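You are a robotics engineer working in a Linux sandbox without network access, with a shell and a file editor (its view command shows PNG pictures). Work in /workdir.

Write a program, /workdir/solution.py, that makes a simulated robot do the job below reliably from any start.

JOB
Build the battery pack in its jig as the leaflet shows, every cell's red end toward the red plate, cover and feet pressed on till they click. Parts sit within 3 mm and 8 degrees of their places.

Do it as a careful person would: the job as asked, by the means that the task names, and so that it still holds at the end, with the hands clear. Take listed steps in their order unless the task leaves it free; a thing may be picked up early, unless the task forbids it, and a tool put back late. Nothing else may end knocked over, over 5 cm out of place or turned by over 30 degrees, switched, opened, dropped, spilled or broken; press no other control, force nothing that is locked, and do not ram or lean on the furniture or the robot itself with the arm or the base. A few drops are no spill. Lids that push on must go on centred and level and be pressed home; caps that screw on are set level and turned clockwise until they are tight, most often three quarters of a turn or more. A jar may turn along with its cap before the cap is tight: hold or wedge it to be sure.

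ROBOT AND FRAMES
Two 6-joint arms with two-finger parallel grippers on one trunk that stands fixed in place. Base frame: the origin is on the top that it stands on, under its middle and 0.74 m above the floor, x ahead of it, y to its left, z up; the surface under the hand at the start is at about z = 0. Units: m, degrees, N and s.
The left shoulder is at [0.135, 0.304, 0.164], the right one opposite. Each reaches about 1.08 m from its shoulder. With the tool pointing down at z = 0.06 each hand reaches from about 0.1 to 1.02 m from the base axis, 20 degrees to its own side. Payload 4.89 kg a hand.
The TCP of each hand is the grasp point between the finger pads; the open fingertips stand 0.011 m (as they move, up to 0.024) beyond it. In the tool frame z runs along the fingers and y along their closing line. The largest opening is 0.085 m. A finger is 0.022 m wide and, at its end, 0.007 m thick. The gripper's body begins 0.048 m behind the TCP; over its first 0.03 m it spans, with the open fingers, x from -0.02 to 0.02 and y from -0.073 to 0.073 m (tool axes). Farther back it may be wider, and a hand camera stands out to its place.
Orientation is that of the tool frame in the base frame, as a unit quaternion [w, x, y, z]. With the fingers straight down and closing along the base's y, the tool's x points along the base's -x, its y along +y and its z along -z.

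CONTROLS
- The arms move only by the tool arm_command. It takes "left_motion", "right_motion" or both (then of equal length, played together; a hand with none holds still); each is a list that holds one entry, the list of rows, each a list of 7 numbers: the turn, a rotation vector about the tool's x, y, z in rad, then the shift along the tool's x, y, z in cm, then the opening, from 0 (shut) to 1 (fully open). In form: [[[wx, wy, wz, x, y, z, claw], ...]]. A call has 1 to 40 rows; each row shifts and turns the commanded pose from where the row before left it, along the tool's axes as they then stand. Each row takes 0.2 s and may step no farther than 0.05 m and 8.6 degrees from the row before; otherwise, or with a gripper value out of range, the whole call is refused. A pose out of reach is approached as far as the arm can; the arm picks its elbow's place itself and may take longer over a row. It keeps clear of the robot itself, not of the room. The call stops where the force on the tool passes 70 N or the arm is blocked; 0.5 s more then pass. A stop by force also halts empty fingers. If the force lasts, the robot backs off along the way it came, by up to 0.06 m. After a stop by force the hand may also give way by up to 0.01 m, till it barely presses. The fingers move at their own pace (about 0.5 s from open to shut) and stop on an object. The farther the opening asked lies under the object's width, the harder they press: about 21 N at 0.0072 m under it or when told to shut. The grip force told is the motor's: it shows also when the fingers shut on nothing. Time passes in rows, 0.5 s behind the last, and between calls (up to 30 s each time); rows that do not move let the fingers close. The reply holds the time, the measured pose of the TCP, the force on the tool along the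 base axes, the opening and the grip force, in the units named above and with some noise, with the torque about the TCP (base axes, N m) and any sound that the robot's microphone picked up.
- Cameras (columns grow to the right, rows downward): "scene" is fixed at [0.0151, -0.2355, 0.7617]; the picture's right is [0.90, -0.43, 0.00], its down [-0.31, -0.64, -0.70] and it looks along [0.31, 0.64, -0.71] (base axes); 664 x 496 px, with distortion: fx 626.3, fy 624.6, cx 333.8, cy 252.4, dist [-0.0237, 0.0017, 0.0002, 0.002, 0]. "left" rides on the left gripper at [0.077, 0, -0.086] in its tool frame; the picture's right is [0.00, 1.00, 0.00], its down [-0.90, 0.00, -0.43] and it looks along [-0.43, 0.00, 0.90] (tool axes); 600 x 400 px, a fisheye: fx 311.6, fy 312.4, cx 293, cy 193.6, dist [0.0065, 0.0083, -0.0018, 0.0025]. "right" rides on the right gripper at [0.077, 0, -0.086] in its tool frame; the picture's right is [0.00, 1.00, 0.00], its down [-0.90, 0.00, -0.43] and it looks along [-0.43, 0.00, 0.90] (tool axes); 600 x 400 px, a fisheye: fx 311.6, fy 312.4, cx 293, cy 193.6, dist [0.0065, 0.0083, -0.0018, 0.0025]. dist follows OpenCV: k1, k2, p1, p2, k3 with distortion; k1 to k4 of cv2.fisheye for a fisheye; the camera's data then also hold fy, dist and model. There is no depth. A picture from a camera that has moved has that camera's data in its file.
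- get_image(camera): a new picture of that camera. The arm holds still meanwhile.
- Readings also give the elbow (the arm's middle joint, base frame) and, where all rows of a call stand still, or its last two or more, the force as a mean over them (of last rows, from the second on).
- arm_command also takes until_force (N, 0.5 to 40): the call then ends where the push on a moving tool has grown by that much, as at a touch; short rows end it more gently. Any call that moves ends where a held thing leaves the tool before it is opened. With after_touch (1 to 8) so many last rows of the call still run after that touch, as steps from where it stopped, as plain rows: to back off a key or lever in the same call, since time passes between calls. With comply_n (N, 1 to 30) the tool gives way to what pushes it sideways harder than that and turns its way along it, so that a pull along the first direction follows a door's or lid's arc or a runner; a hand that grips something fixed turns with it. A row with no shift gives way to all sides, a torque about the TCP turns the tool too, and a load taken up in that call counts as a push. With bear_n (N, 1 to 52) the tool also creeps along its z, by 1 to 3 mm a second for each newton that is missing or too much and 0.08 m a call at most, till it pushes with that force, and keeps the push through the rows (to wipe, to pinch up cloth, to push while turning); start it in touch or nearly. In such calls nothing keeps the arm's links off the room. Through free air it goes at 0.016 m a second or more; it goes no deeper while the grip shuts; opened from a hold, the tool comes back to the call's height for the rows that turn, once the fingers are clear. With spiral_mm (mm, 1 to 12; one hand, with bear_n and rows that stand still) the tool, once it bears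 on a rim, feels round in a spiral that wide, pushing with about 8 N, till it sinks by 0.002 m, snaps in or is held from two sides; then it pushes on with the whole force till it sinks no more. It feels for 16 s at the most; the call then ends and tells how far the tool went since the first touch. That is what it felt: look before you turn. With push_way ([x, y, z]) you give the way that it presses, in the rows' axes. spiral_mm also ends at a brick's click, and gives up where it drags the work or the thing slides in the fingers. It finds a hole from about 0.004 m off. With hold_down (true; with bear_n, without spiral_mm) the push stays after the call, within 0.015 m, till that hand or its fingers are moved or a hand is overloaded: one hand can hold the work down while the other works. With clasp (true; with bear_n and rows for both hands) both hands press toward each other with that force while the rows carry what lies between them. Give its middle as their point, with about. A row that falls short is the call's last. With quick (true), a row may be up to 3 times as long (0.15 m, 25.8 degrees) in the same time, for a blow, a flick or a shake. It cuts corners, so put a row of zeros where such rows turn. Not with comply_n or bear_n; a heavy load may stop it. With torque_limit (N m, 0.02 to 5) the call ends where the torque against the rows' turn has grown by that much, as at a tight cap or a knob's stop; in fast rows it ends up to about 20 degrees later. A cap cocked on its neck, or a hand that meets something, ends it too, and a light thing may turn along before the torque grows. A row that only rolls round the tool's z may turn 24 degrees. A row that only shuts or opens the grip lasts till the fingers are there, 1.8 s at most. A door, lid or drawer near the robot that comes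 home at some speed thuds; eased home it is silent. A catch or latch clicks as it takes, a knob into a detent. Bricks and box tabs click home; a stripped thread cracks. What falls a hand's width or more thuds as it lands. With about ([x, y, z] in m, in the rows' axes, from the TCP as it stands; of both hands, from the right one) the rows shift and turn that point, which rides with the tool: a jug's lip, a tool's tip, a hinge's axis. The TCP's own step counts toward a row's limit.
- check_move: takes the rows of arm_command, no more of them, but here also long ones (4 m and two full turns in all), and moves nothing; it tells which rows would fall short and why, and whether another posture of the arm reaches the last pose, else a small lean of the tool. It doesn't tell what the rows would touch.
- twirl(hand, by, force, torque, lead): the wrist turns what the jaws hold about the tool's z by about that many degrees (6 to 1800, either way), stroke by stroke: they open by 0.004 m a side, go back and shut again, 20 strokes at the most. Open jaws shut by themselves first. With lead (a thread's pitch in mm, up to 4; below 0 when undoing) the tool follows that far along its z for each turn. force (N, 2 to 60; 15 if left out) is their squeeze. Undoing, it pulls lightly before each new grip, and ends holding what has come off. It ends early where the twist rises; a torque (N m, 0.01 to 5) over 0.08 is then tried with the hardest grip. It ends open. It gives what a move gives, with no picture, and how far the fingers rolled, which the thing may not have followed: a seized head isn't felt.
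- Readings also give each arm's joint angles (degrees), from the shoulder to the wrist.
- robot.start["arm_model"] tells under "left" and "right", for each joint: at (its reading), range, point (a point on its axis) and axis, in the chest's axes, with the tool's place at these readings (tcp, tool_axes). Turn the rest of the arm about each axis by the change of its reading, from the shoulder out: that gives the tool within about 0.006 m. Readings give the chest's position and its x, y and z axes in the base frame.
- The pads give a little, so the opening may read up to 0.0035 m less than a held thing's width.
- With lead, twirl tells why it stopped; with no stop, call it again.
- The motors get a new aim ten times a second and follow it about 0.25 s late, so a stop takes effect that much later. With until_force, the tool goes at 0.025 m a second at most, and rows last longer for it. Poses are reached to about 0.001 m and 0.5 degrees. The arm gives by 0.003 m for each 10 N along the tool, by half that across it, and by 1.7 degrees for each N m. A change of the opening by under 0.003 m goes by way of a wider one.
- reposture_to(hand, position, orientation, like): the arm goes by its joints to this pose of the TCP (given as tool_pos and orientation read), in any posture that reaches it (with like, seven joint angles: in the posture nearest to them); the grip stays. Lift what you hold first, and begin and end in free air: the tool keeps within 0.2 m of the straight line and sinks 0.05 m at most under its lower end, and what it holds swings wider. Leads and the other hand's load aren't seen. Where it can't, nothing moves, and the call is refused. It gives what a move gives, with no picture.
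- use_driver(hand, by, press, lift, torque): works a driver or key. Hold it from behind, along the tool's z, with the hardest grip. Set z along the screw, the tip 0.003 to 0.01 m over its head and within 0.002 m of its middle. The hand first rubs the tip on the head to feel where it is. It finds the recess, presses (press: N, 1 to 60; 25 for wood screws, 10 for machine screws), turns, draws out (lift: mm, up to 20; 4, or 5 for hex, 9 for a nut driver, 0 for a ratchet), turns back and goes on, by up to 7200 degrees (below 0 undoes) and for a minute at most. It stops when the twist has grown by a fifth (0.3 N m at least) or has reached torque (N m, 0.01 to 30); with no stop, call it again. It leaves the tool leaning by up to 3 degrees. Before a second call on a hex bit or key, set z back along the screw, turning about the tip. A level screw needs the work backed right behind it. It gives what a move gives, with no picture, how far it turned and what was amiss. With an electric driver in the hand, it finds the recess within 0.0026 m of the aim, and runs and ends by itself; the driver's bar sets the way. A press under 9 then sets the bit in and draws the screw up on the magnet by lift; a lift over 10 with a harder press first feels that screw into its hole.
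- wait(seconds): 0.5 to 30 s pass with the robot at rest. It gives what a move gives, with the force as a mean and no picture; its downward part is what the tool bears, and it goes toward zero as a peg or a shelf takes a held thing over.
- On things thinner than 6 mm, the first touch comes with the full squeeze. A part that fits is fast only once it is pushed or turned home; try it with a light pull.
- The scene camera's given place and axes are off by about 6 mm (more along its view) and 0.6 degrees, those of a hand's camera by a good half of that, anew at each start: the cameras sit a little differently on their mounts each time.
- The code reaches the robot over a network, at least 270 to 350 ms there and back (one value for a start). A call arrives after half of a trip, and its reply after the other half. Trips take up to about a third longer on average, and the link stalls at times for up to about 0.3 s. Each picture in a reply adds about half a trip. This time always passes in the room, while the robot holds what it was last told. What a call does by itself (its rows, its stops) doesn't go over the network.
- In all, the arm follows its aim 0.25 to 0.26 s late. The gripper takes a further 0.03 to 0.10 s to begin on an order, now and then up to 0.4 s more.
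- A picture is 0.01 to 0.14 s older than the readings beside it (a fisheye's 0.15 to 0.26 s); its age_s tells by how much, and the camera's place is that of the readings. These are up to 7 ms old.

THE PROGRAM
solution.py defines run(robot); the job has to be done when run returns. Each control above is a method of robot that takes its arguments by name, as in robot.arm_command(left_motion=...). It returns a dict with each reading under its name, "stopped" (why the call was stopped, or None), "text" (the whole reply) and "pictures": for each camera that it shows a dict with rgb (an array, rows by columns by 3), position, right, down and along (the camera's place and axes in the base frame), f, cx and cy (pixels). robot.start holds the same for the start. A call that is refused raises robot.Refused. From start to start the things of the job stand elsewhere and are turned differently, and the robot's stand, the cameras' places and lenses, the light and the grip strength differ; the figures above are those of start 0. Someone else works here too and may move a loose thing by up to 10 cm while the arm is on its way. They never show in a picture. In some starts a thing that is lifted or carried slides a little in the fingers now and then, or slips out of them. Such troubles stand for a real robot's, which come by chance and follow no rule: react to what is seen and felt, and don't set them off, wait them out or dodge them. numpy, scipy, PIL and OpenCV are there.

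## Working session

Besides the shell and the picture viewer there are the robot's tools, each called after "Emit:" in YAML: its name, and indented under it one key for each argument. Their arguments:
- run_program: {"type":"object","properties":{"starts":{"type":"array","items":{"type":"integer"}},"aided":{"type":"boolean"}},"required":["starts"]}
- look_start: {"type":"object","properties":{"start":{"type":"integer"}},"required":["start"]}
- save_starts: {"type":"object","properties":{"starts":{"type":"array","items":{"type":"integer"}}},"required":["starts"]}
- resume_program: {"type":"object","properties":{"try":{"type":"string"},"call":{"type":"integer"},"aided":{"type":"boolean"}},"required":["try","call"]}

Start 0 reads:
time: 0.0
left_tool_pos: [0.2658, 0.3932, 0.3357]
left_orientation: [0.0, 0.0, 1.0, 0.0]
left_contact_force: [0.1, 0.4, 0.5]
left_torque: [-0.01, 0.02, 0.01]
left_gripper_width: 0.0853
left_gripper_force: 0.1
left_joint angles: [-32.8, -47.4, 0.0, 118.6, 71.2, 90.0, -32.8]
left_elbow: [-0.1969, 0.244, 0.4511]
right_tool_pos: [0.4669, 0.0849, 0.3007]
right_orientation: [0.0, 0.0, 1.0, 0.0]
right_contact_force: [0.8, 0.1, 0.5]
right_torque: [0.0, -0.02, -0.01]
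right_gripper_width: 0.0854
right_gripper_force: 0.1
right_joint angles: [39.2, 19.7, 0.0, 73.5, 93.1, 90.0, 39.2]
right_elbow: [0.1669, -0.3258, 0.5637]
chest position: [-0.0001, 0.0001, 0.1641]
chest axes: [[1.0, 0.0, 0.0], [0.0, 1.0, 0.0], [0.0, 0.0, 1.0]]
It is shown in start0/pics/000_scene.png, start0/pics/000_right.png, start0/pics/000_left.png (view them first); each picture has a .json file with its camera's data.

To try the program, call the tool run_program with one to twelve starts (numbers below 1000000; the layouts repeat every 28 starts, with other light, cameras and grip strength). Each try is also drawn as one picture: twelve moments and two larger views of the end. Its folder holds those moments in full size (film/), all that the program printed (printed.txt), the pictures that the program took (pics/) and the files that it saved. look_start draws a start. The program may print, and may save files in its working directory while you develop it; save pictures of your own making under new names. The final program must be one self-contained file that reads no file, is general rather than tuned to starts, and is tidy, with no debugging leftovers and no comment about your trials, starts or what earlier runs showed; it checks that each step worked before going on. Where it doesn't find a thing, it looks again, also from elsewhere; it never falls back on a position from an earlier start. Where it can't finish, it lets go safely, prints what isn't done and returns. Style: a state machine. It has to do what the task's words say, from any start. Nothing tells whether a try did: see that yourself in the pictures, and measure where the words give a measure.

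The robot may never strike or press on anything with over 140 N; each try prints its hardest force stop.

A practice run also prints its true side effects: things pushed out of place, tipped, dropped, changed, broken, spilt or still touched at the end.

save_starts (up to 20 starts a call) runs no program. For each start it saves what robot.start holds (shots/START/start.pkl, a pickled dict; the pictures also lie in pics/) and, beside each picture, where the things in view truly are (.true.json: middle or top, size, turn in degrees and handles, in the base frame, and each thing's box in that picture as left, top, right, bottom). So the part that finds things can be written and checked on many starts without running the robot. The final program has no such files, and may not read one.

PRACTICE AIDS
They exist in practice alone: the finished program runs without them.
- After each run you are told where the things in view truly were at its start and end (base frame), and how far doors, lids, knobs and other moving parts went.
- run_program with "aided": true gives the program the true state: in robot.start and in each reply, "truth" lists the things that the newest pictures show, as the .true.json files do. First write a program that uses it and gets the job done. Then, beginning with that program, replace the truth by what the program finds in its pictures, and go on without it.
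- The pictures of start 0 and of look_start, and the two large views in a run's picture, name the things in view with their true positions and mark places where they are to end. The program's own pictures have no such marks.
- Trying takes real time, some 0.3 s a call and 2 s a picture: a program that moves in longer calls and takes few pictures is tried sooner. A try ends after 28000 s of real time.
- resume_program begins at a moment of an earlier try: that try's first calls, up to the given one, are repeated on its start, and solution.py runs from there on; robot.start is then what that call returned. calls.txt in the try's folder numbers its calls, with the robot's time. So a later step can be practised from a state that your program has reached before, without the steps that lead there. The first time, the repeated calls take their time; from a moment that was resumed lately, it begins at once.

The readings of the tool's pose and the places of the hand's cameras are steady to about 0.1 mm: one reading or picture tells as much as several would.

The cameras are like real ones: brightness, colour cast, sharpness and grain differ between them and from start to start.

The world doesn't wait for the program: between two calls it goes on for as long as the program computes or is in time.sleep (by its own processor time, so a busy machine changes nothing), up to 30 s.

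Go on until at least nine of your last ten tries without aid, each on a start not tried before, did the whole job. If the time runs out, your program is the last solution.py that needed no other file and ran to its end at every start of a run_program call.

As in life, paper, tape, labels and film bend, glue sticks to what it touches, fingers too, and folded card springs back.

```bash
cd /workdir; ls -laR . | head -50; cat start0/pics/*.json; nproc; free -g; python3 -c "import cv2, scipy, numpy; print(cv2.__version__, scipy.__version__, numpy.__version__)"; python3 --version
```

```text
.:
total 16
drwxr-xr-x  4 agent agent 4096 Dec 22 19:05 .
drwxr-xr-x 22 root  root  4096 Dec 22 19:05 ..
drwxr-xr-x  2 agent agent 4096 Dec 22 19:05 pics
drwxr-xr-x  3 agent agent 4096 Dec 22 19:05 start0

./pics:
total 8
drwxr-xr-x 2 agent agent 4096 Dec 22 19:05 .
drwxr-xr-x 4 agent agent 4096 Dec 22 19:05 ..

./start0:
total 12
drwxr-xr-x 3 agent agent 4096 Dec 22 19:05 .
drwxr-xr-x 4 agent agent 4096 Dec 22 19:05 ..
drwxr-xr-x 2 agent agent 4096 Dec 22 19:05 pics

./start0/pics:
total 1104
drwxr-xr-x 2 agent agent   4096 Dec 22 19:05 .
drwxr-xr-x 3 agent agent   4096 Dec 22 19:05 ..
-rw-r--r-- 1 agent agent    270 Jan  1  1970 000_left.json
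-rw-r--r-- 1 agent agent 342393 Jan  1  1970 000_left.png
-rw-r--r-- 1 agent agent    271 Jan  1  1970 000_right.json
-rw-r--r-- 1 agent agent 332938 Jan  1  1970 000_right.png
-rw-r--r-- 1 agent agent    275 Jan  1  1970 000_scene.json
-rw-r--r-- 1 agent agent 427996 Jan  1  1970 000_scene.png
{"position": [0.189, 0.3932, 0.4216], "right": [0.0006, 1.0, 0.0005], "down": [0.9024, -0.0007, 0.4308], "along": [0.4308, 0.0001, -0.9024], "f": 311.6, "cx": 293.0, "cy": 193.6, "fy": 312.4, "dist": [0.0065, 0.0083, -0.0018, 0.0025], "model": "fisheye", "age_s": 0.182}{"position": [0.3897, 0.0851, 0.3859], "right": [0.0007, 1.0, 0.0005], "down": [0.9024, -0.0009, 0.4309], "along": [0.4309, 0.0001, -0.9024], "f": 311.6, "cx": 293.0, "cy": 193.6, "fy": 312.4, "dist": [0.0065, 0.0083, -0.0018, 0.0025], "model": "fisheye", "age_s": 0.207}{"position": [0.0151, -0.2355, 0.7617], "right": [0.9008, -0.4342, 0.0], "down": [-0.3079, -0.6389, -0.7049], "along": [0.3061, 0.635, -0.7093], "f": 626.3, "cx": 333.8, "cy": 252.4, "fy": 624.6, "dist": [-0.0237, 0.0017, 0.0002, 0.002, 0], "model": "radial", "age_s": 0.041}2
               total        used        free      shared  buff/cache   available
Mem:               3           0           3           0           0           3
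Swap:              0           0           0
4.12.0 1.16.1 2.3.5
Python 3.13.15
```

View /workdir/start0/pics/000_scene.png

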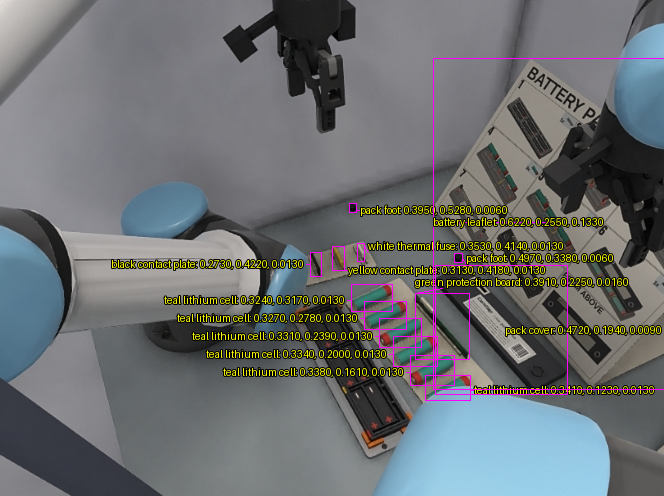

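View /workdir/start0/pics/000_right.png

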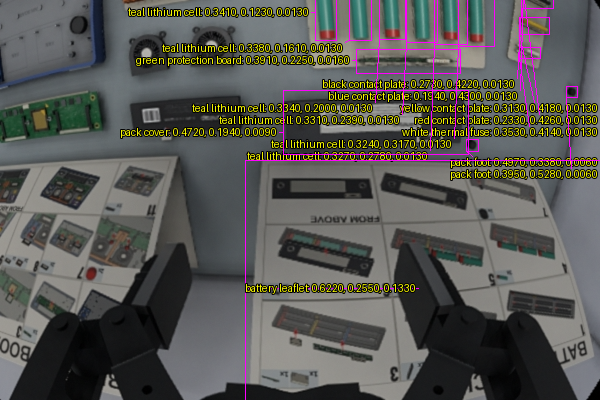

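View /workdir/start0/pics/000_left.png

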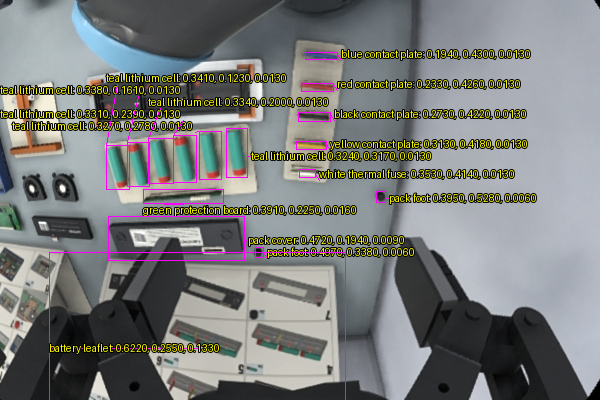

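Emit:
save_starts:
  starts: [0,1,2,3,4,5,6,7,8,9,10,11,12,13]

```text
shots/0: start.pkl, pics/000_scene.true.json, pics/000_right.true.json, pics/000_left.true.json
shots/1: start.pkl, pics/000_scene.true.json, pics/000_right.true.json, pics/000_left.true.json
shots/2: start.pkl, pics/000_scene.true.json, pics/000_right.true.json, pics/000_left.true.json
shots/3: start.pkl, pics/000_scene.true.json, pics/000_right.true.json, pics/000_left.true.json
shots/4: start.pkl, pics/000_scene.true.json, pics/000_right.true.json, pics/000_left.true.json
shots/5: start.pkl, pics/000_scene.true.json, pics/000_right.true.json, pics/000_left.true.json
shots/6: start.pkl, pics/000_scene.true.json, pics/000_right.true.json, pics/000_left.true.json
shots/7: start.pkl, pics/000_scene.true.json, pics/000_right.true.json, pics/000_left.true.json
shots/8: start.pkl, pics/000_scene.true.json, pics/000_right.true.json, pics/000_left.true.json
shots/9: start.pkl, pics/000_scene.true.json, pics/000_right.true.json, pics/000_left.true.json
shots/10: start.pkl, pics/000_scene.true.json, pics/000_right.true.json, pics/000_left.true.json
shots/11: start.pkl, pics/000_scene.true.json, pics/000_right.true.json, pics/000_left.true.json
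shots/12: start.pkl, pics/000_scene.true.json, pics/000_right.true.json, pics/000_left.true.json
shots/13: start.pkl, pics/000_scene.true.json, pics/000_right.true.json, pics/000_left.true.json
```

```bash
cd /workdir; ls shots/0 shots/0/pics; cat shots/0/pics/000_left.true.json; echo; cat shots/0/pics/000_scene.true.json; echo;  python3 -c "
import pickle
d=pickle.load(open('shots/0/start.pkl','rb'))
for k,v in d.items():
    if k=='pictures':
        for c,p in v.items(): print(c,{kk:(vv if kk!='rgb' else vv.shape) for kk,vv in p.items()})
    else: print(k,repr(v))
"
```

```text
shots/0:
pics
start.pkl

shots/0/pics:
000_left.json
000_left.png
000_left.true.json
000_right.json
000_right.png
000_right.true.json
000_scene.json
000_scene.png
000_scene.true.json
{"time_s": 0.0, "things": [{"name": "black contact plate", "centre": [0.273, 0.422, 0.013], "size": [0.005, 0.04, 0.018], "yaw": -6.0, "tilt": 0, "foot_top_z": [0.004, 0.023], "box": [298, 112, 330, 121]}, {"name": "blue contact plate", "centre": [0.194, 0.43, 0.013], "size": [0.005, 0.04, 0.018], "yaw": -6.0, "tilt": 0, "foot_top_z": [0.004, 0.023], "box": [305, 52, 337, 59]}, {"name": "yellow contact plate", "centre": [0.313, 0.418, 0.013], "size": [0.005, 0.04, 0.018], "yaw": -6.0, "tilt": 0, "foot_top_z": [0.004, 0.023], "box": [296, 141, 326, 149]}, {"name": "red contact plate", "centre": [0.233, 0.426, 0.013], "size": [0.005, 0.04, 0.018], "yaw": -6.0, "tilt": 0, "foot_top_z": [0.004, 0.023], "box": [301, 83, 333, 91]}, {"name": "green protection board", "centre": [0.391, 0.225, 0.016], "size": [0.13, 0.004, 0.023], "yaw": -85.0, "tilt": 0, "foot_top_z": [0.004, 0.027], "box": [143, 189, 223, 203]}, {"name": "white thermal fuse", "centre": [0.353, 0.414, 0.013], "size": [0.024, 0.004, 0.018], "yaw": -96.0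, "tilt": 0, "foot_top_z": [0.004, 0.022], "box": [299, 169, 315, 177]}, {"name": "teal lithium cell", "centre": [0.324, 0.317, 0.013], "size": [0.065, 0.018, 0.018], "yaw": 5.0, "tilt": 0, "foot_top_z": [0.004, 0.023], "box": [226, 128, 247, 177]}, {"name": "teal lithium cell", "centre": [0.327, 0.278, 0.013], "size": [0.065, 0.018, 0.018], "yaw": 5.0, "tilt": 0, "foot_top_z": [0.004, 0.023], "box": [199, 131, 221, 179]}, {"name": "teal lithium cell", "centre": [0.331, 0.239, 0.013], "size": [0.065, 0.018, 0.018], "yaw": -175.0, "tilt": 0, "foot_top_z": [0.004, 0.023], "box": [173, 135, 196, 182]}, {"name": "teal lithium cell", "centre": [0.334, 0.2, 0.013], "size": [0.065, 0.018, 0.018], "yaw": 5.0, "tilt": 0, "foot_top_z": [0.004, 0.023], "box": [148, 138, 173, 183]}, {"name": "teal lithium cell", "centre": [0.338, 0.161, 0.013], "size": [0.065, 0.018, 0.018], "yaw": -175.0, "tilt": 0, "foot_top_z": [0.004, 0.023], "box": [127, 142, 149, 186]}, {"name": "teal lithium cell", "centre": [0.341, 0.123, 0.013], "size": [0.065, 0.018, 0.018], "yaw": 5.0, "tilt": 0, "foot_top_z": [0.004, 0.023], "box": [106, 145, 129, 189]}, {"name": "pack cover", "centre": [0.472, 0.194, 0.009], "size": [0.236, 0.059, 0.017], "yaw": -86.0, "tilt": 0, "foot_top_z": [0.0, 0.017], "box": [108, 216, 244, 260]}, {"name": "pack foot", "centre": [0.497, 0.338, 0.006], "size": [0.013, 0.013, 0.011], "yaw": -93.0, "tilt": 0, "foot_top_z": [0.0, 0.011], "box": [255, 247, 263, 257]}, {"name": "pack foot", "centre": [0.395, 0.528, 0.006], "size": [0.013, 0.013, 0.011], "yaw": -101.0, "tilt": 0, "foot_top_z": [0.0, 0.011], "box": [376, 191, 385, 202]}, {"name": "battery leaflet", "centre": [0.622, 0.255, 0.133], "size": [0.42, 0.193, 0.265], "yaw": -90.0, "tilt": 0, "foot_top_z": [0.0, 0.265], "box": [49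, 252, 345, 450]}]}
{"time_s": 0.0, "things": [{"name": "black contact plate", "centre": [0.273, 0.422, 0.013], "size": [0.005, 0.04, 0.018], "yaw": -6.0, "tilt": 0, "foot_top_z": [0.004, 0.023], "box": [310, 252, 321, 276]}, {"name": "blue contact plate", "centre": [0.194, 0.43, 0.013], "size": [0.005, 0.04, 0.018], "yaw": -6.0, "tilt": 0, "foot_top_z": [0.004, 0.023]}, {"name": "yellow contact plate", "centre": [0.313, 0.418, 0.013], "size": [0.005, 0.04, 0.018], "yaw": -6.0, "tilt": 0, "foot_top_z": [0.004, 0.023], "box": [332, 246, 344, 270]}, {"name": "red contact plate", "centre": [0.233, 0.426, 0.013], "size": [0.005, 0.04, 0.018], "yaw": -6.0, "tilt": 0, "foot_top_z": [0.004, 0.023]}, {"name": "green protection board", "centre": [0.391, 0.225, 0.016], "size": [0.13, 0.004, 0.023], "yaw": -85.0, "tilt": 0, "foot_top_z": [0.004, 0.027], "box": [415, 293, 469, 359]}, {"name": "white thermal fuse", "centre": [0.353, 0.414, 0.013], "size": [0.024, 0.004, 0.018], "yaw": -96.0, "tilt": 0, "foot_top_z": [0.004, 0.022], "box": [357, 243, 364, 261]}, {"name": "teal lithium cell", "centre": [0.324, 0.317, 0.013], "size": [0.065, 0.018, 0.018], "yaw": 5.0, "tilt": 0, "foot_top_z": [0.004, 0.023], "box": [351, 284, 392, 311]}, {"name": "teal lithium cell", "centre": [0.327, 0.278, 0.013], "size": [0.065, 0.018, 0.018], "yaw": 5.0, "tilt": 0, "foot_top_z": [0.004, 0.023], "box": [364, 301, 406, 329]}, {"name": "teal lithium cell", "centre": [0.331, 0.239, 0.013], "size": [0.065, 0.018, 0.018], "yaw": -175.0, "tilt": 0, "foot_top_z": [0.004, 0.023], "box": [379, 318, 421, 347]}, {"name": "teal lithium cell", "centre": [0.334, 0.2, 0.013], "size": [0.065, 0.018, 0.018], "yaw": 5.0, "tilt": 0, "foot_top_z": [0.004, 0.023], "box": [393, 336, 437, 366]}, {"name": "teal lithium cell",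 "centre": [0.338, 0.161, 0.013], "size": [0.065, 0.018, 0.018], "yaw": -175.0, "tilt": 0, "foot_top_z": [0.004, 0.023], "box": [410, 355, 454, 385]}, {"name": "teal lithium cell", "centre": [0.341, 0.123, 0.013], "size": [0.065, 0.018, 0.018], "yaw": 5.0, "tilt": 0, "foot_top_z": [0.004, 0.023], "box": [425, 375, 470, 400]}, {"name": "pack cover", "centre": [0.472, 0.194, 0.009], "size": [0.236, 0.059, 0.017], "yaw": -86.0, "tilt": 0, "foot_top_z": [0.0, 0.017], "box": [435, 265, 567, 394]}, {"name": "pack foot", "centre": [0.497, 0.338, 0.006], "size": [0.013, 0.013, 0.011], "yaw": -93.0, "tilt": 0, "foot_top_z": [0.0, 0.011], "box": [454, 253, 462, 262]}, {"name": "pack foot", "centre": [0.395, 0.528, 0.006], "size": [0.013, 0.013, 0.011], "yaw": -101.0, "tilt": 0, "foot_top_z": [0.0, 0.011], "box": [349, 203, 356, 212]}, {"name": "battery leaflet", "centre": [0.622, 0.255, 0.133], "size": [0.42, 0.193, 0.265], "yaw": -90.0, "tilt": 0, "foot_top_z": [0.0, 0.265], "box": [433, 58, 675, 389]}]}
stopped None
text 'time: 0.0\nleft_tool_pos: [0.2658, 0.3932, 0.3357]\nleft_orientation: [0.0, 0.0, 1.0, 0.0]\nleft_contact_force: [0.1, 0.4, 0.5]\nleft_torque: [-0.01, 0.02, 0.01]\nleft_gripper_width: 0.0853\nleft_gripper_force: 0.1\nleft_joint angles: [-32.8, -47.4, 0.0, 118.6, 71.2, 90.0, -32.8]\nleft_elbow: [-0.1969, 0.244, 0.4511]\nright_tool_pos: [0.4669, 0.0849, 0.3007]\nright_orientation: [0.0, 0.0, 1.0, 0.0]\nright_contact_force: [0.8, 0.1, 0.5]\nright_torque: [0.0, -0.02, -0.01]\nright_gripper_width: 0.0854\nright_gripper_force: 0.1\nright_joint angles: [39.2, 19.7, 0.0, 73.5, 93.1, 90.0, 39.2]\nright_elbow: [0.1669, -0.3258, 0.5637]\nchest position: [-0.0001, 0.0001, 0.1641]\nchest axes: [[1.0, 0.0, 0.0], [0.0, 1.0, 0.0], [0.0, 0.0, 1.0]]'
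time 0.0
left_tool_pos [0.2658, 0.3932, 0.3357]
left_orientation [0.0, 0.0, 1.0, 0.0]
left_contact_force [0.1, 0.4, 0.5]
left_torque [-0.01, 0.02, 0.01]
left_gripper_width 0.0853
left_gripper_force 0.1
left_joint angles [-32.8, -47.4, 0.0, 118.6, 71.2, 90.0, -32.8]
left_elbow [-0.1969, 0.244, 0.4511]
right_tool_pos [0.4669, 0.0849, 0.3007]
right_orientation [0.0, 0.0, 1.0, 0.0]
right_contact_force [0.8, 0.1, 0.5]
right_torque [0.0, -0.02, -0.01]
right_gripper_width 0.0854
right_gripper_force 0.1
right_joint angles [39.2, 19.7, 0.0, 73.5, 93.1, 90.0, 39.2]
right_elbow [0.1669, -0.3258, 0.5637]
chest position [-0.0001, 0.0001, 0.1641]
chest axes [[1.0, 0.0, 0.0], [0.0, 1.0, 0.0], [0.0, 0.0, 1.0]]
scene {'position': array([ 0.0151, -0.2355,  0.7617]), 'right': array([ 0.9008, -0.4342,  0.    ]), 'down': array([-0.3079, -0.6389, -0.7049]), 'along': array([ 0.3061,  0.635 , -0.7093]), 'f': 626.3, 'cx': 333.8, 'cy': 252.4, 'fy': 624.6, 'dist': array([-0.0237,  0.0017,  0.0002,  0.002 ,  0.    ]), 'model': 'radial', 'age_s': 0.041, 'rgb': (496, 664, 3)}
right {'position': array([0.3897, 0.0851, 0.3859]), 'right': array([7.e-04, 1.e+00, 5.e-04]), 'down': array([ 9.024e-01, -9.000e-04,  4.309e-01]), 'along': array([ 4.309e-01,  1.000e-04, -9.024e-01]), 'f': 311.6, 'cx': 293.0, 'cy': 193.6, 'fy': 312.4, 'dist': array([ 0.0065,  0.0083, -0.0018,  0.0025]), 'model': 'fisheye', 'age_s': 0.207, 'rgb': (400, 600, 3)}
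left {'position': array([0.189 , 0.3932, 0.4216]), 'right': array([6.e-04, 1.e+00, 5.e-04]), 'down': array([ 9.024e-01, -7.000e-04,  4.308e-01]), 'along': array([ 4.308e-01,  1.000e-04, -9.024e-01]), 'f': 311.6, 'cx': 293.0, 'cy': 193.6, 'fy': 312.4, 'dist': array([ 0.0065,  0.0083, -0.0018,  0.0025]), 'model': 'fisheye', 'age_s': 0.182, 'rgb': (400, 600, 3)}
arm_model {'left': {'at': [-32.81, -47.38, 0.0, 118.63, 71.24, 89.99, -32.8], 'range': [[-170.0, 170.0], [-95.0, 112.0], [0.0, 0.0], [2.0, 164.0], [-66.0, 273.0], [-170.0, 170.0], [-175.0, 175.0]], 'point': [[0.06, 0.42, 0.0], [0.1348, 0.304, 0.0], [0.1348, 0.304, 0.0], [-0.1991, 0.2447, 0.2878], [0.1129, 0.4458, 0.4138], [0.1817, 0.339, 0.4138], [0.2658, 0.3932, 0.3138]], 'axis': [[0.0, 0.0, -1.0], [-0.5418, 0.8405, 0.0], [0.0, 0.0, 0.0], [-0.5418, 0.8405, 0.0], [0.5418, -0.8405, 0.0], [0.8405, 0.5418, -0.0002], [0.0001, 0.0002, 1.0]], 'slides': [False, False, False, False, False, False, False], 'tcp': [0.2657, 0.3932, 0.1718], 'tool_axes': [[-1.0, 0.0, 0.0001], [0.0, 1.0, -0.0002], [-0.0001, -0.0002, -1.0]]}, 'right': {'at': [39.22, 19.67, 0.0, 73.46, 93.13, 90.0, 39.22], 'range': [[-170.0, 170.0], [-95.0, 112.0], [0.0, 0.0], [2.0, 164.0], [-66.0, 273.0], [-170.0, 170.0], [-175.0, 175.0]], 'point': [[0.06, -0.42, 0.0], [-0.0273, -0.3131, 0.0], [-0.0273, -0.3131, 0.0], [0.1664, -0.3241, 0.4002], [0.4697, -0.0766, 0.3788], [0.3894, 0.0218, 0.3788], [0.4668, 0.085, 0.2788]], 'axis': [[0.0, 0.0, 1.0], [-0.6323, 0.7748, 0.0], [0.0, 0.0, 0.0], [-0.6323, 0.7748, 0.0], [0.6323, -0.7748, 0.0], [-0.7748, -0.6323, 0.0], [-0.0001, 0.0, -1.0]], 'slides': [False, False, False, False, False, False, False], 'tcp': [0.4668, 0.085, 0.1368], 'tool_axes': [[-1.0, 0.0, 0.0001], [0.0, 1.0, 0.0], [-0.0001, 0.0, -1.0]]}}
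```

```bash
cd /workdir; mkdir -p view; python3 -c "
import cv2, numpy as np
for cam in ['scene','left','right']:
    ims=[]
    for s in range(12):
        im=cv2.imread(f'shots/{s}/pics/000_{cam}.png')
        im=cv2.resize(im,(600,400 if cam!='scene' else 448))
        cv2.putText(im,str(s),(5,30),0,1,(0,0,255),2)
        ims.append(im)
    cv2.imwrite(f'view/m_{cam}.png',np.vstack([np.hstack(ims[i:i+3]) for i in range(0,12,3)]))
"
```

```text
(no output)
```

View /workdir/view/m_scene.png

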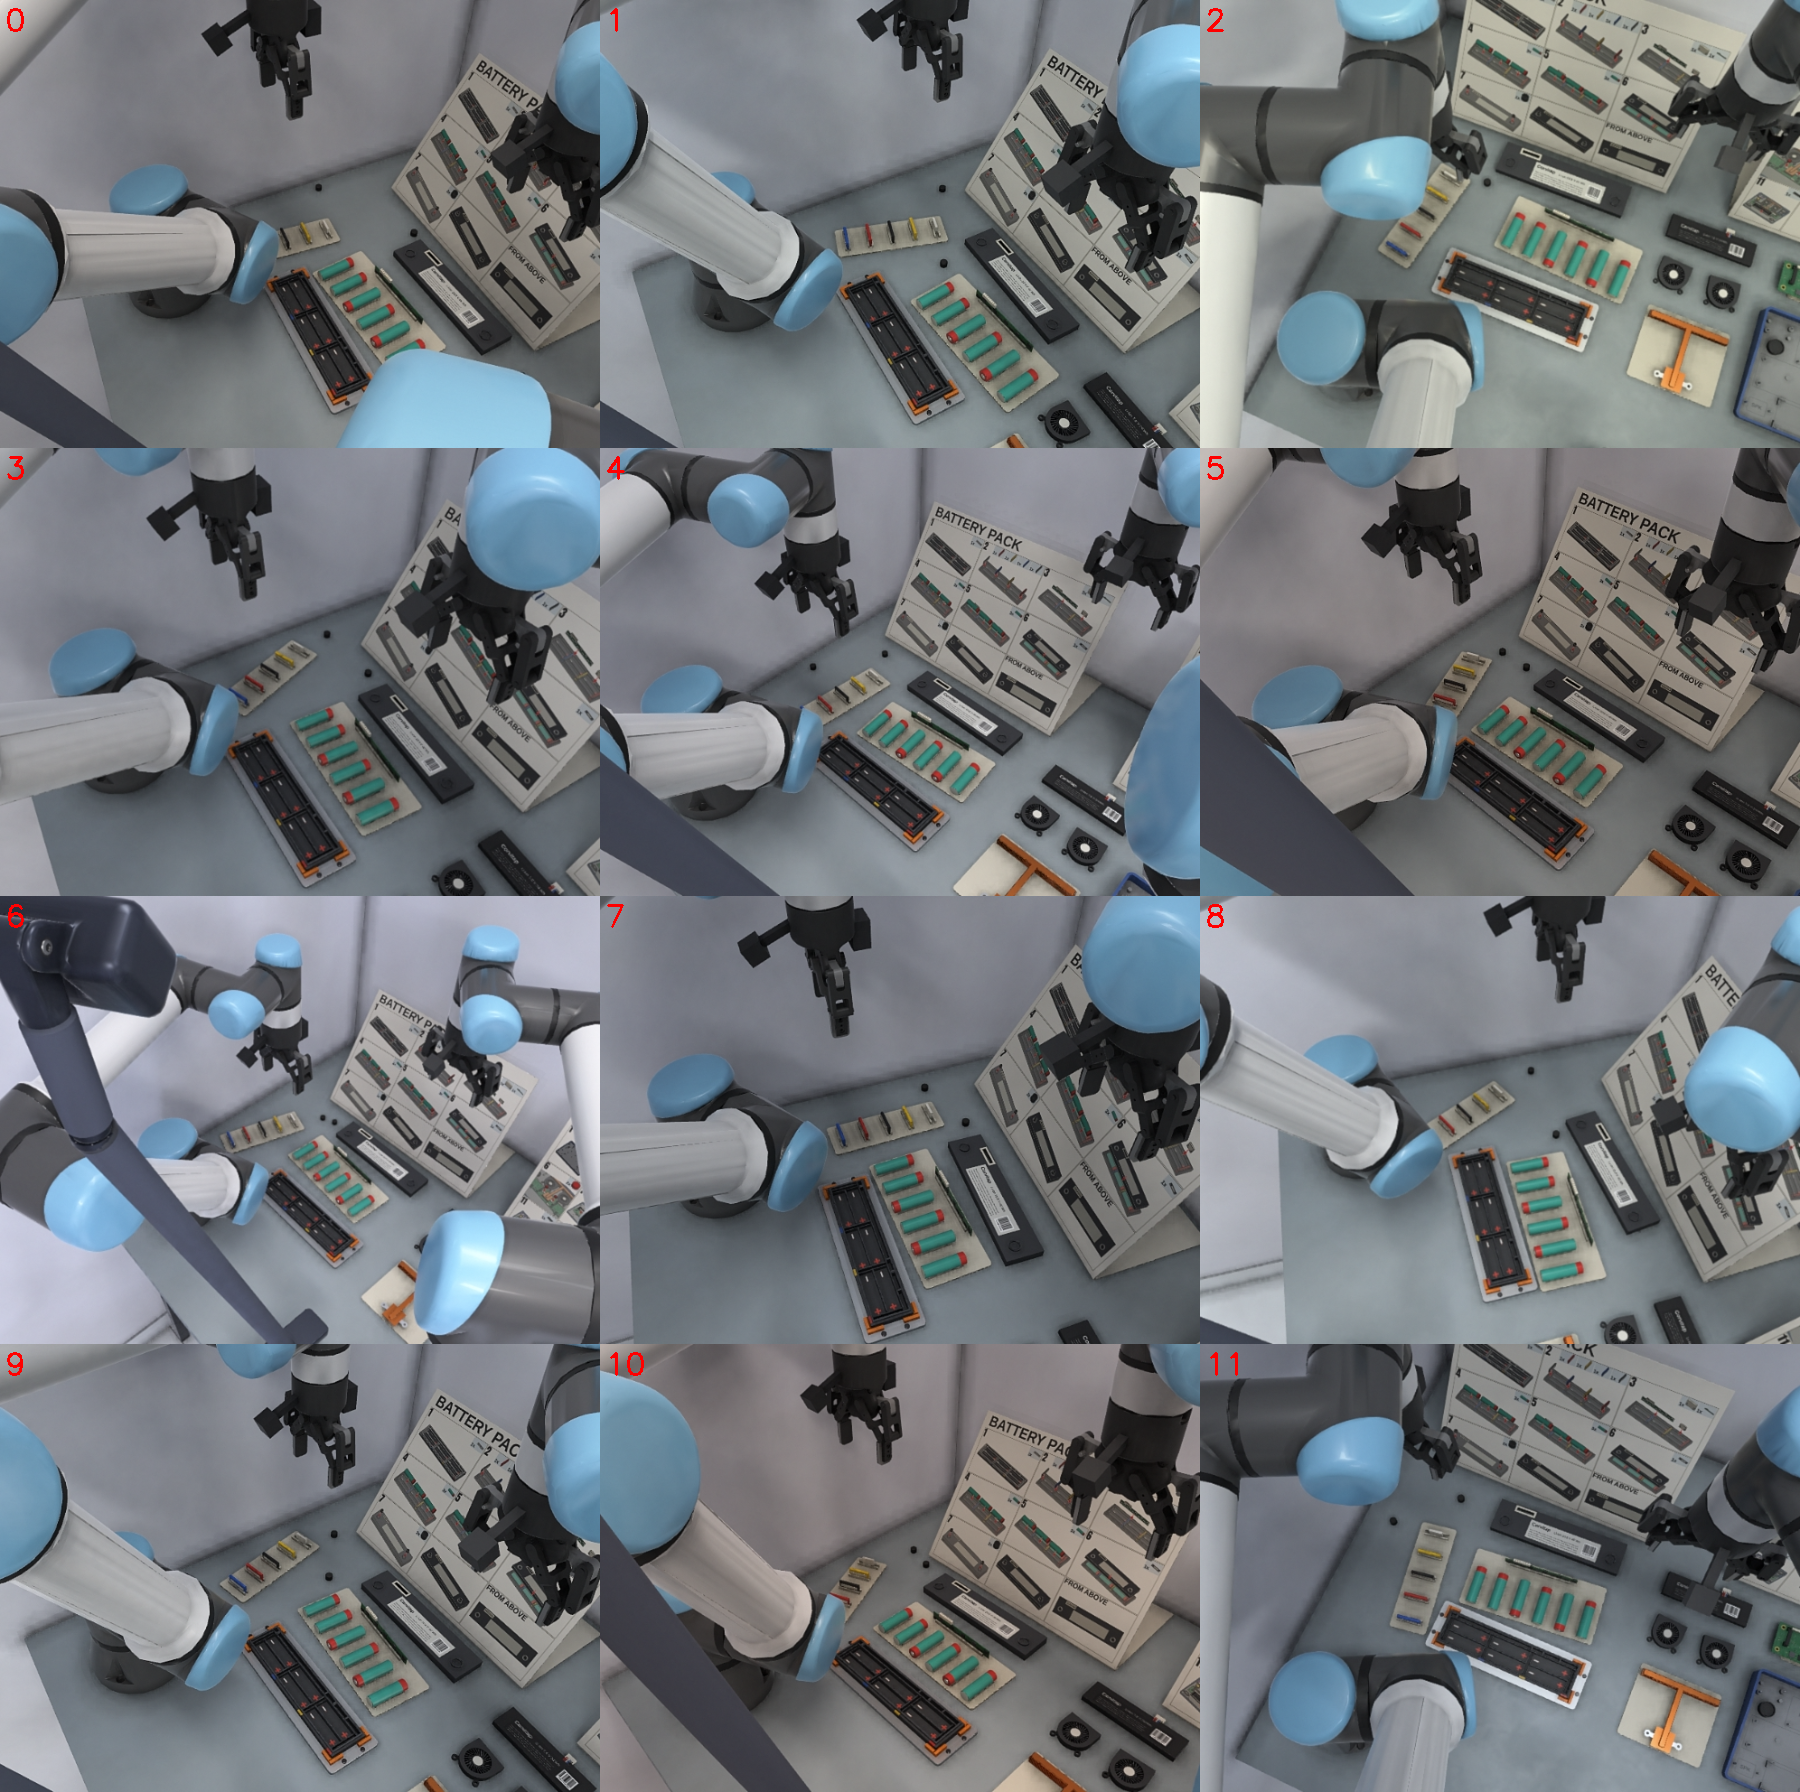

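View /workdir/view/m_left.png

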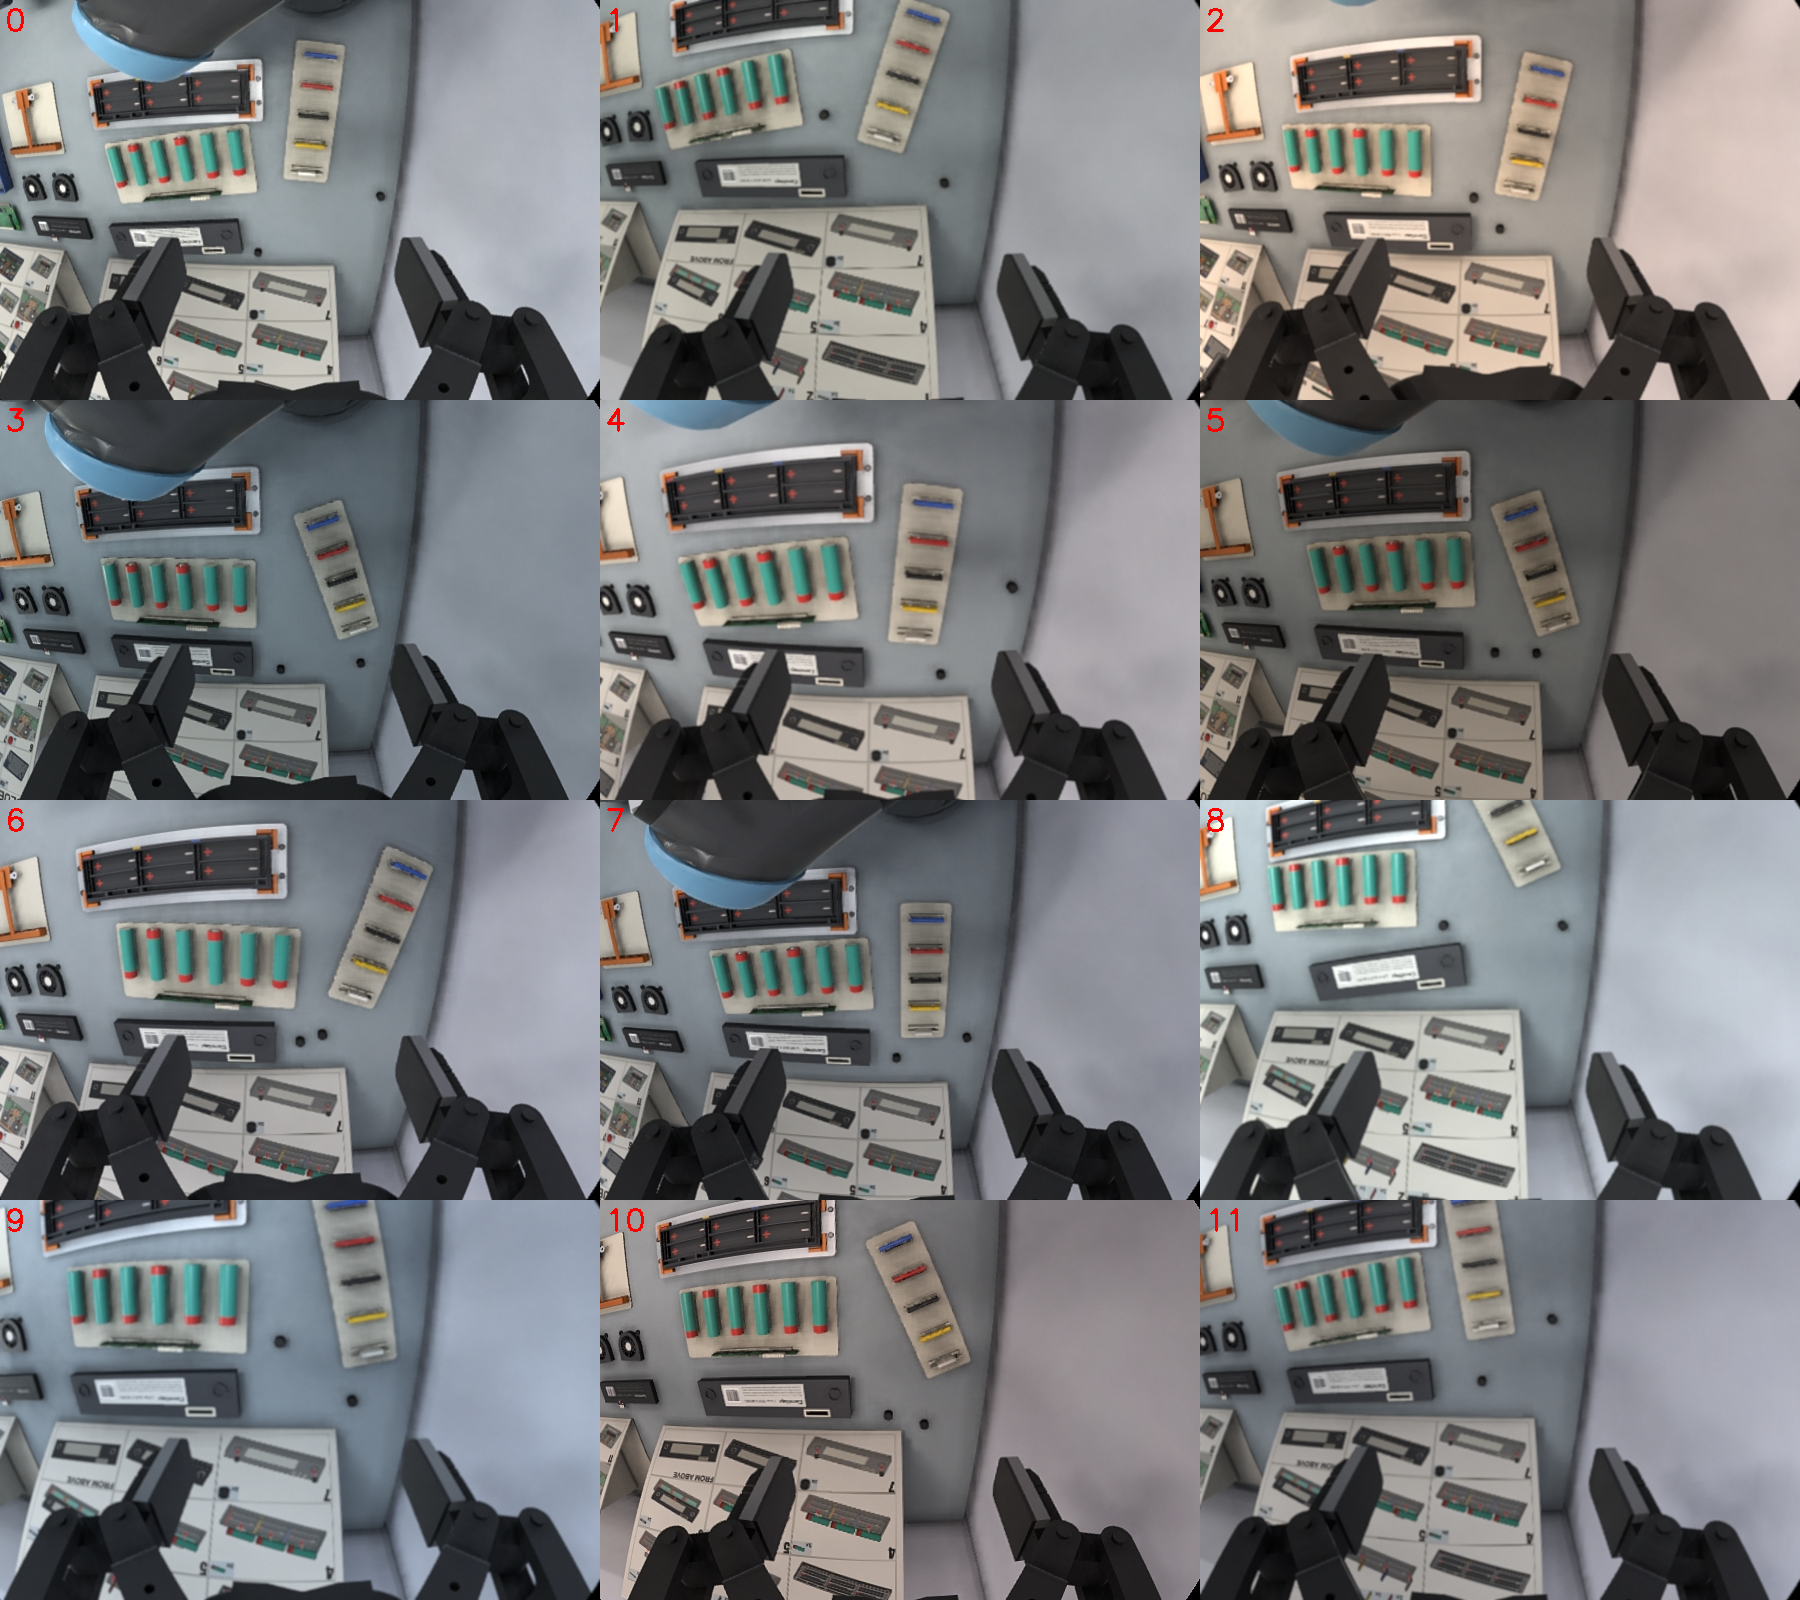

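```bash
cd /workdir; python3 -c "
import json,pickle,glob
import numpy as np
for s in range(14):
    th={}
    for c in ['scene','left','right']:
        for t in json.load(open(f'shots/{s}/pics/000_{c}.true.json'))['things']:
            th[(t['name'],tuple(t['centre']))]=t
    d=pickle.load(open(f'shots/{s}/start.pkl','rb'))
    print('---',s,d['left_tool_pos'],d['right_tool_pos'],d['left_joint angles'],d['chest position'], [ (c,p['rgb'].shape,p['f']) for c,p in d['pictures'].items()])
    print('   '+'; '.join(f\"{k[0].split()[0]}{k[0].split()[-1][:3]} {t['centre'][0]:.3f} {t['centre'][1]:.3f} {t['yaw']:.0f}\" for k,t in sorted(th.items())))
"
```

```text
--- 0 [0.2658, 0.3932, 0.3357] [0.4669, 0.0849, 0.3007] [-32.8, -47.4, 0.0, 118.6, 71.2, 90.0, -32.8] [-0.0001, 0.0001, 0.1641] [('scene', (496, 664, 3), 626.3), ('right', (400, 600, 3), 311.6), ('left', (400, 600, 3), 311.6)]
   batterylea 0.622 0.255 -90; blackpla 0.273 0.422 -6; bluepla 0.194 0.430 -6; greenboa 0.391 0.225 -85; packcov 0.472 0.194 -86; packfoo 0.395 0.528 -101; packfoo 0.497 0.338 -93; redpla 0.233 0.426 -6; tealcel 0.324 0.317 5; tealcel 0.327 0.278 5; tealcel 0.331 0.239 -175; tealcel 0.334 0.200 5; tealcel 0.338 0.161 -175; tealcel 0.341 0.123 5; whitefus 0.353 0.414 -96; yellowpla 0.313 0.418 -6
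--- 1 [0.3879, 0.4053, 0.3191] [0.3865, 0.04, 0.3419] [-21.5, -26.8, 0.0, 114.2, 87.4, 90.0, -21.5] [-0.0002, 0.0001, 0.1638] [('scene', (496, 664, 3), 653.6), ('right', (400, 600, 3), 311.6), ('left', (400, 600, 3), 311.6)]
   blackpla 0.337 0.416 -17; bluepla 0.261 0.439 -17; contactrac 0.337 0.416 -107; greenboa 0.403 0.167 -84; packcov 0.472 0.220 -90; packfoo 0.385 0.314 -93; packfoo 0.482 0.477 -78; redpla 0.299 0.427 -17; tealcel 0.334 0.257 6; tealcel 0.338 0.219 6; tealcel 0.342 0.180 -174; tealcel 0.346 0.141 6; tealcel 0.351 0.102 -174; tealcel 0.355 0.063 6; whitefus 0.413 0.392 -107; yellowpla 0.375 0.404 -17
--- 2 [0.3018, 0.3666, 0.3075] [0.4727, 0.0421, 0.2867] [-20.3, -40.9, 0.0, 121.5, 80.5, 90.0, -20.3] [0.0, 0.0, 0.1639] [('scene', (496, 664, 3), 630.2), ('right', (400, 600, 3), 311.6), ('left', (400, 600, 3), 311.6)]
   blackpla 0.320 0.421 -11; bluepla 0.241 0.436 -11; greenboa 0.400 0.165 -94; packcov 0.472 0.220 -90; packfoo 0.416 0.343 -93; packfoo 0.467 0.380 -65; redpla 0.281 0.428 -11; slimbat 0.467 -0.055 -90; tealcel 0.335 0.071 -4; tealcel 0.337 0.110 176; tealcel 0.340 0.149 -4; tealcel 0.342 0.188 176; tealcel 0.345 0.227 -4; tealcel 0.347 0.266 -4; whitefus 0.398 0.406 -101; yellowpla 0.359 0.414 -11
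--- 3 [0.2643, 0.3944, 0.297] [0.3807, 0.077, 0.3436] [-33.4, -49.5, 0.0, 124.8, 75.4, 90.0, -33.4] [0.0001, 0.0001, 0.1643] [('scene', (496, 664, 3), 653.6), ('right', (400, 600, 3), 311.6), ('left', (400, 600, 3), 311.6)]
   blackpla 0.340 0.459 20; bluepla 0.265 0.432 20; contactrac 0.340 0.459 -70; greenboa 0.409 0.225 -92; packcov 0.473 0.216 -91; packfoo 0.486 0.502 -89; packfoo 0.496 0.376 -100; redpla 0.303 0.445 20; tealcel 0.346 0.130 -2; tealcel 0.347 0.169 178; tealcel 0.349 0.208 -2; tealcel 0.351 0.247 178; tealcel 0.352 0.286 -2; tealcel 0.354 0.325 -2; whitefus 0.415 0.487 -70; yellowpla 0.378 0.473 20
--- 4 [0.2915, 0.3749, 0.2483] [0.5607, 0.0158, 0.3041] [-23.6, -44.4, 0.0, 131.1, 86.7, 90.0, -23.6] [-0.0, -0.0001, 0.164] [('scene', (496, 664, 3), 611.0), ('right', (400, 600, 3), 311.6), ('left', (400, 600, 3), 311.6)]
   blackpla 0.340 0.409 -5; bluepla 0.260 0.417 -5; contactrac 0.340 0.409 -95; greenboa 0.402 0.215 -86; packcov 0.473 0.218 -91; packfoo 0.358 0.519 -114; packfoo 0.489 0.440 -79; redpla 0.300 0.413 -5; tealcel 0.336 0.308 4; tealcel 0.339 0.269 4; tealcel 0.342 0.230 -176; tealcel 0.345 0.191 4; tealcel 0.348 0.152 -176; tealcel 0.350 0.113 4; whitefus 0.420 0.402 -95; yellowpla 0.380 0.406 -5
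--- 5 [0.2796, 0.3838, 0.2983] [0.387, 0.0327, 0.3265] [-27.6, -46.0, 0.0, 124.1, 78.1, 90.0, -27.6] [-0.0001, 0.0, 0.164] [('scene', (496, 664, 3), 653.6), ('right', (400, 600, 3), 311.6), ('left', (400, 600, 3), 311.6)]
   blackpla 0.346 0.442 20; bluepla 0.271 0.414 20; contactrac 0.346 0.442 -70; greenboa 0.396 0.240 -88; packcov 0.468 0.220 -92; packfoo 0.475 0.384 -87; packfoo 0.476 0.446 -114; redpla 0.308 0.428 20; tealcel 0.333 0.335 2; tealcel 0.335 0.296 2; tealcel 0.336 0.257 -178; tealcel 0.338 0.218 2; tealcel 0.339 0.179 -178; tealcel 0.341 0.140 2; whitefus 0.421 0.470 -70; yellowpla 0.383 0.456 20
--- 6 [0.3057, 0.3632, 0.2674] [0.4675, 0.0817, 0.3404] [-19.0, -40.7, 0.0, 127.3, 86.6, 90.0, -19.0] [-0.0001, -0.0001, 0.1641] [('scene', (496, 664, 3), 653.6), ('right', (400, 600, 3), 311.6), ('left', (400, 600, 3), 311.6)]
   blackpla 0.319 0.465 -18; bluepla 0.243 0.489 -18; contactrac 0.319 0.465 -108; greenboa 0.405 0.247 -94; packcov 0.472 0.220 -90; packfoo 0.459 0.401 -93; packfoo 0.470 0.372 -93; redpla 0.281 0.477 -18; tealcel 0.339 0.154 -4; tealcel 0.342 0.192 176; tealcel 0.345 0.231 -4; tealcel 0.348 0.270 176; tealcel 0.350 0.309 -4; tealcel 0.353 0.348 -4; whitefus 0.396 0.441 -108; yellowpla 0.358 0.453 -18
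--- 7 [0.2591, 0.3977, 0.3047] [0.467, 0.0855, 0.3399] [-35.6, -50.3, 0.0, 123.8, 73.5, 90.0, -35.6] [0.0001, 0.0, 0.1641] [('scene', (496, 664, 3), 653.6), ('right', (400, 600, 3), 311.6), ('left', (400, 600, 3), 311.6)]
   blackpla 0.341 0.443 1; bluepla 0.261 0.442 1; contactrac 0.341 0.443 -89; greenboa 0.388 0.256 -87; packcov 0.452 0.248 -92; packfoo 0.438 0.512 -66; packfoo 0.475 0.406 -62; redpla 0.301 0.442 1; tealcel 0.325 0.350 3; tealcel 0.327 0.312 3; tealcel 0.329 0.273 -177; tealcel 0.330 0.234 3; tealcel 0.332 0.195 -177; tealcel 0.334 0.156 3; whitefus 0.421 0.444 -89; yellowpla 0.381 0.444 1
--- 8 [0.3835, 0.4096, 0.3212] [0.4676, 0.0826, 0.3085] [-22.7, -27.6, 0.0, 114.3, 86.7, 90.0, -22.7] [-0.0002, 0.0001, 0.1639] [('scene', (496, 664, 3), 630.5), ('right', (400, 600, 3), 311.6), ('left', (400, 600, 3), 311.6)]
   batterylea 0.620 0.244 -89; blackpla 0.245 0.430 26; bluepla 0.173 0.395 26; greenboa 0.385 0.195 -92; packcov 0.462 0.256 -84; packfoo 0.395 0.349 -107; packfoo 0.395 0.506 -124; redpla 0.209 0.412 26; tealcel 0.323 0.099 -2; tealcel 0.324 0.138 178; tealcel 0.325 0.177 -2; tealcel 0.327 0.216 178; tealcel 0.328 0.255 -2; tealcel 0.329 0.294 -2; whitefus 0.317 0.465 -64; yellowpla 0.281 0.447 26
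--- 9 [0.3877, 0.4055, 0.2515] [0.3864, 0.041, 0.3183] [-21.6, -26.4, 0.0, 123.9, 97.5, 90.0, -21.6] [-0.0002, 0.0001, 0.1641] [('scene', (496, 664, 3), 653.6), ('right', (400, 600, 3), 311.6), ('left', (400, 600, 3), 311.6)]
   blackpla 0.339 0.472 12; bluepla 0.261 0.455 12; contactrac 0.339 0.472 -78; greenboa 0.407 0.233 -94; packcov 0.472 0.220 -90; packfoo 0.409 0.388 -117; packfoo 0.482 0.474 -105; redpla 0.300 0.464 12; tealcel 0.341 0.141 -4; tealcel 0.344 0.179 176; tealcel 0.346 0.218 -4; tealcel 0.349 0.257 176; tealcel 0.352 0.296 -4; tealcel 0.355 0.335 -4; whitefus 0.417 0.489 -78; yellowpla 0.378 0.480 12
--- 10 [0.367, 0.4246, 0.3029] [0.388, 0.0102, 0.3441] [-26.7, -30.5, 0.0, 118.3, 87.9, 90.0, -26.7] [0.0, -0.0001, 0.1641] [('scene', (496, 664, 3), 653.6), ('right', (400, 600, 3), 311.6), ('left', (400, 600, 3), 311.6)]
   blackpla 0.342 0.459 24; bluepla 0.269 0.426 24; contactrac 0.342 0.459 -66; greenboa 0.401 0.235 -91; packcov 0.470 0.247 -90; packfoo 0.498 0.417 -108; packfoo 0.513 0.469 -90; redpla 0.305 0.442 24; tealcel 0.340 0.138 -1; tealcel 0.341 0.177 179; tealcel 0.342 0.216 -1; tealcel 0.342 0.255 179; tealcel 0.343 0.294 -1; tealcel 0.344 0.333 -1; whitefus 0.415 0.492 -66; yellowpla 0.378 0.475 24
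--- 11 [0.3703, 0.4216, 0.3181] [0.3845, 0.0567, 0.3301] [-25.9, -29.8, 0.0, 115.8, 86.0, 90.0, -25.9] [-0.0001, 0.0001, 0.1639] [('scene', (496, 664, 3), 627.4), ('right', (400, 600, 3), 311.6), ('left', (400, 600, 3), 311.6)]
   blackpla 0.305 0.407 9; bluepla 0.225 0.395 9; contactrac 0.305 0.407 -81; greenboa 0.394 0.225 -85; packcov 0.465 0.221 -88; packfoo 0.376 0.501 -65; packfoo 0.464 0.409 -60; redpla 0.265 0.401 9; tealcel 0.326 0.316 5; tealcel 0.330 0.278 5; tealcel 0.333 0.239 -175; tealcel 0.337 0.200 5; tealcel 0.340 0.161 -175; tealcel 0.344 0.122 5; whitefus 0.384 0.419 -81; yellowpla 0.344 0.413 9
--- 12 [0.1651, 0.6784, 0.301] [0.5607, 0.0175, 0.3016] [-96.6, -35.3, 0.0, 120.6, 85.3, 90.0, -96.6] [-0.0, 0.0001, 0.164] [('scene', (496, 664, 3), 538.6), ('right', (400, 600, 3), 311.6), ('left', (400, 600, 3), 311.6)]
   blackpla 0.276 0.658 -16; bluepla 0.199 0.679 -16; greenboa 0.400 0.396 -82; netbooklea 0.614 -0.080 -90; packcov 0.472 0.420 -90; packfoo 0.437 0.625 -56; packfoo 0.489 0.674 -113; redpla 0.237 0.668 -16; tealcel 0.329 0.485 8; tealcel 0.334 0.446 8; tealcel 0.339 0.408 -172; tealcel 0.345 0.369 8; tealcel 0.350 0.330 -172; tealcel 0.355 0.292 8; whitefus 0.353 0.636 -106; yellowpla 0.314 0.647 -16
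--- 13 [0.366, 0.425, 0.3501] [0.385, 0.0528, 0.3433] [-26.9, -30.0, 0.0, 111.2, 81.3, 90.0, -26.9] [-0.0002, -0.0001, 0.1638] [('scene', (496, 664, 3), 653.6), ('right', (400, 600, 3), 311.6), ('left', (400, 600, 3), 311.6)]
   blackpla 0.347 0.433 -11; blowerfan 0.378 -0.012 -94; bluepla 0.268 0.449 -11; greenboa 0.407 0.208 -90; packcov 0.467 0.238 -89; packfoo 0.356 0.520 -85; packfoo 0.455 0.514 -67; redpla 0.307 0.441 -11; tealcel 0.347 0.110 0; tealcel 0.348 0.149 180; tealcel 0.348 0.188 0; tealcel 0.348 0.227 180; tealcel 0.348 0.266 0; tealcel 0.349 0.305 0; whitefus 0.425 0.418 -101; yellowpla 0.386 0.426 -11
```

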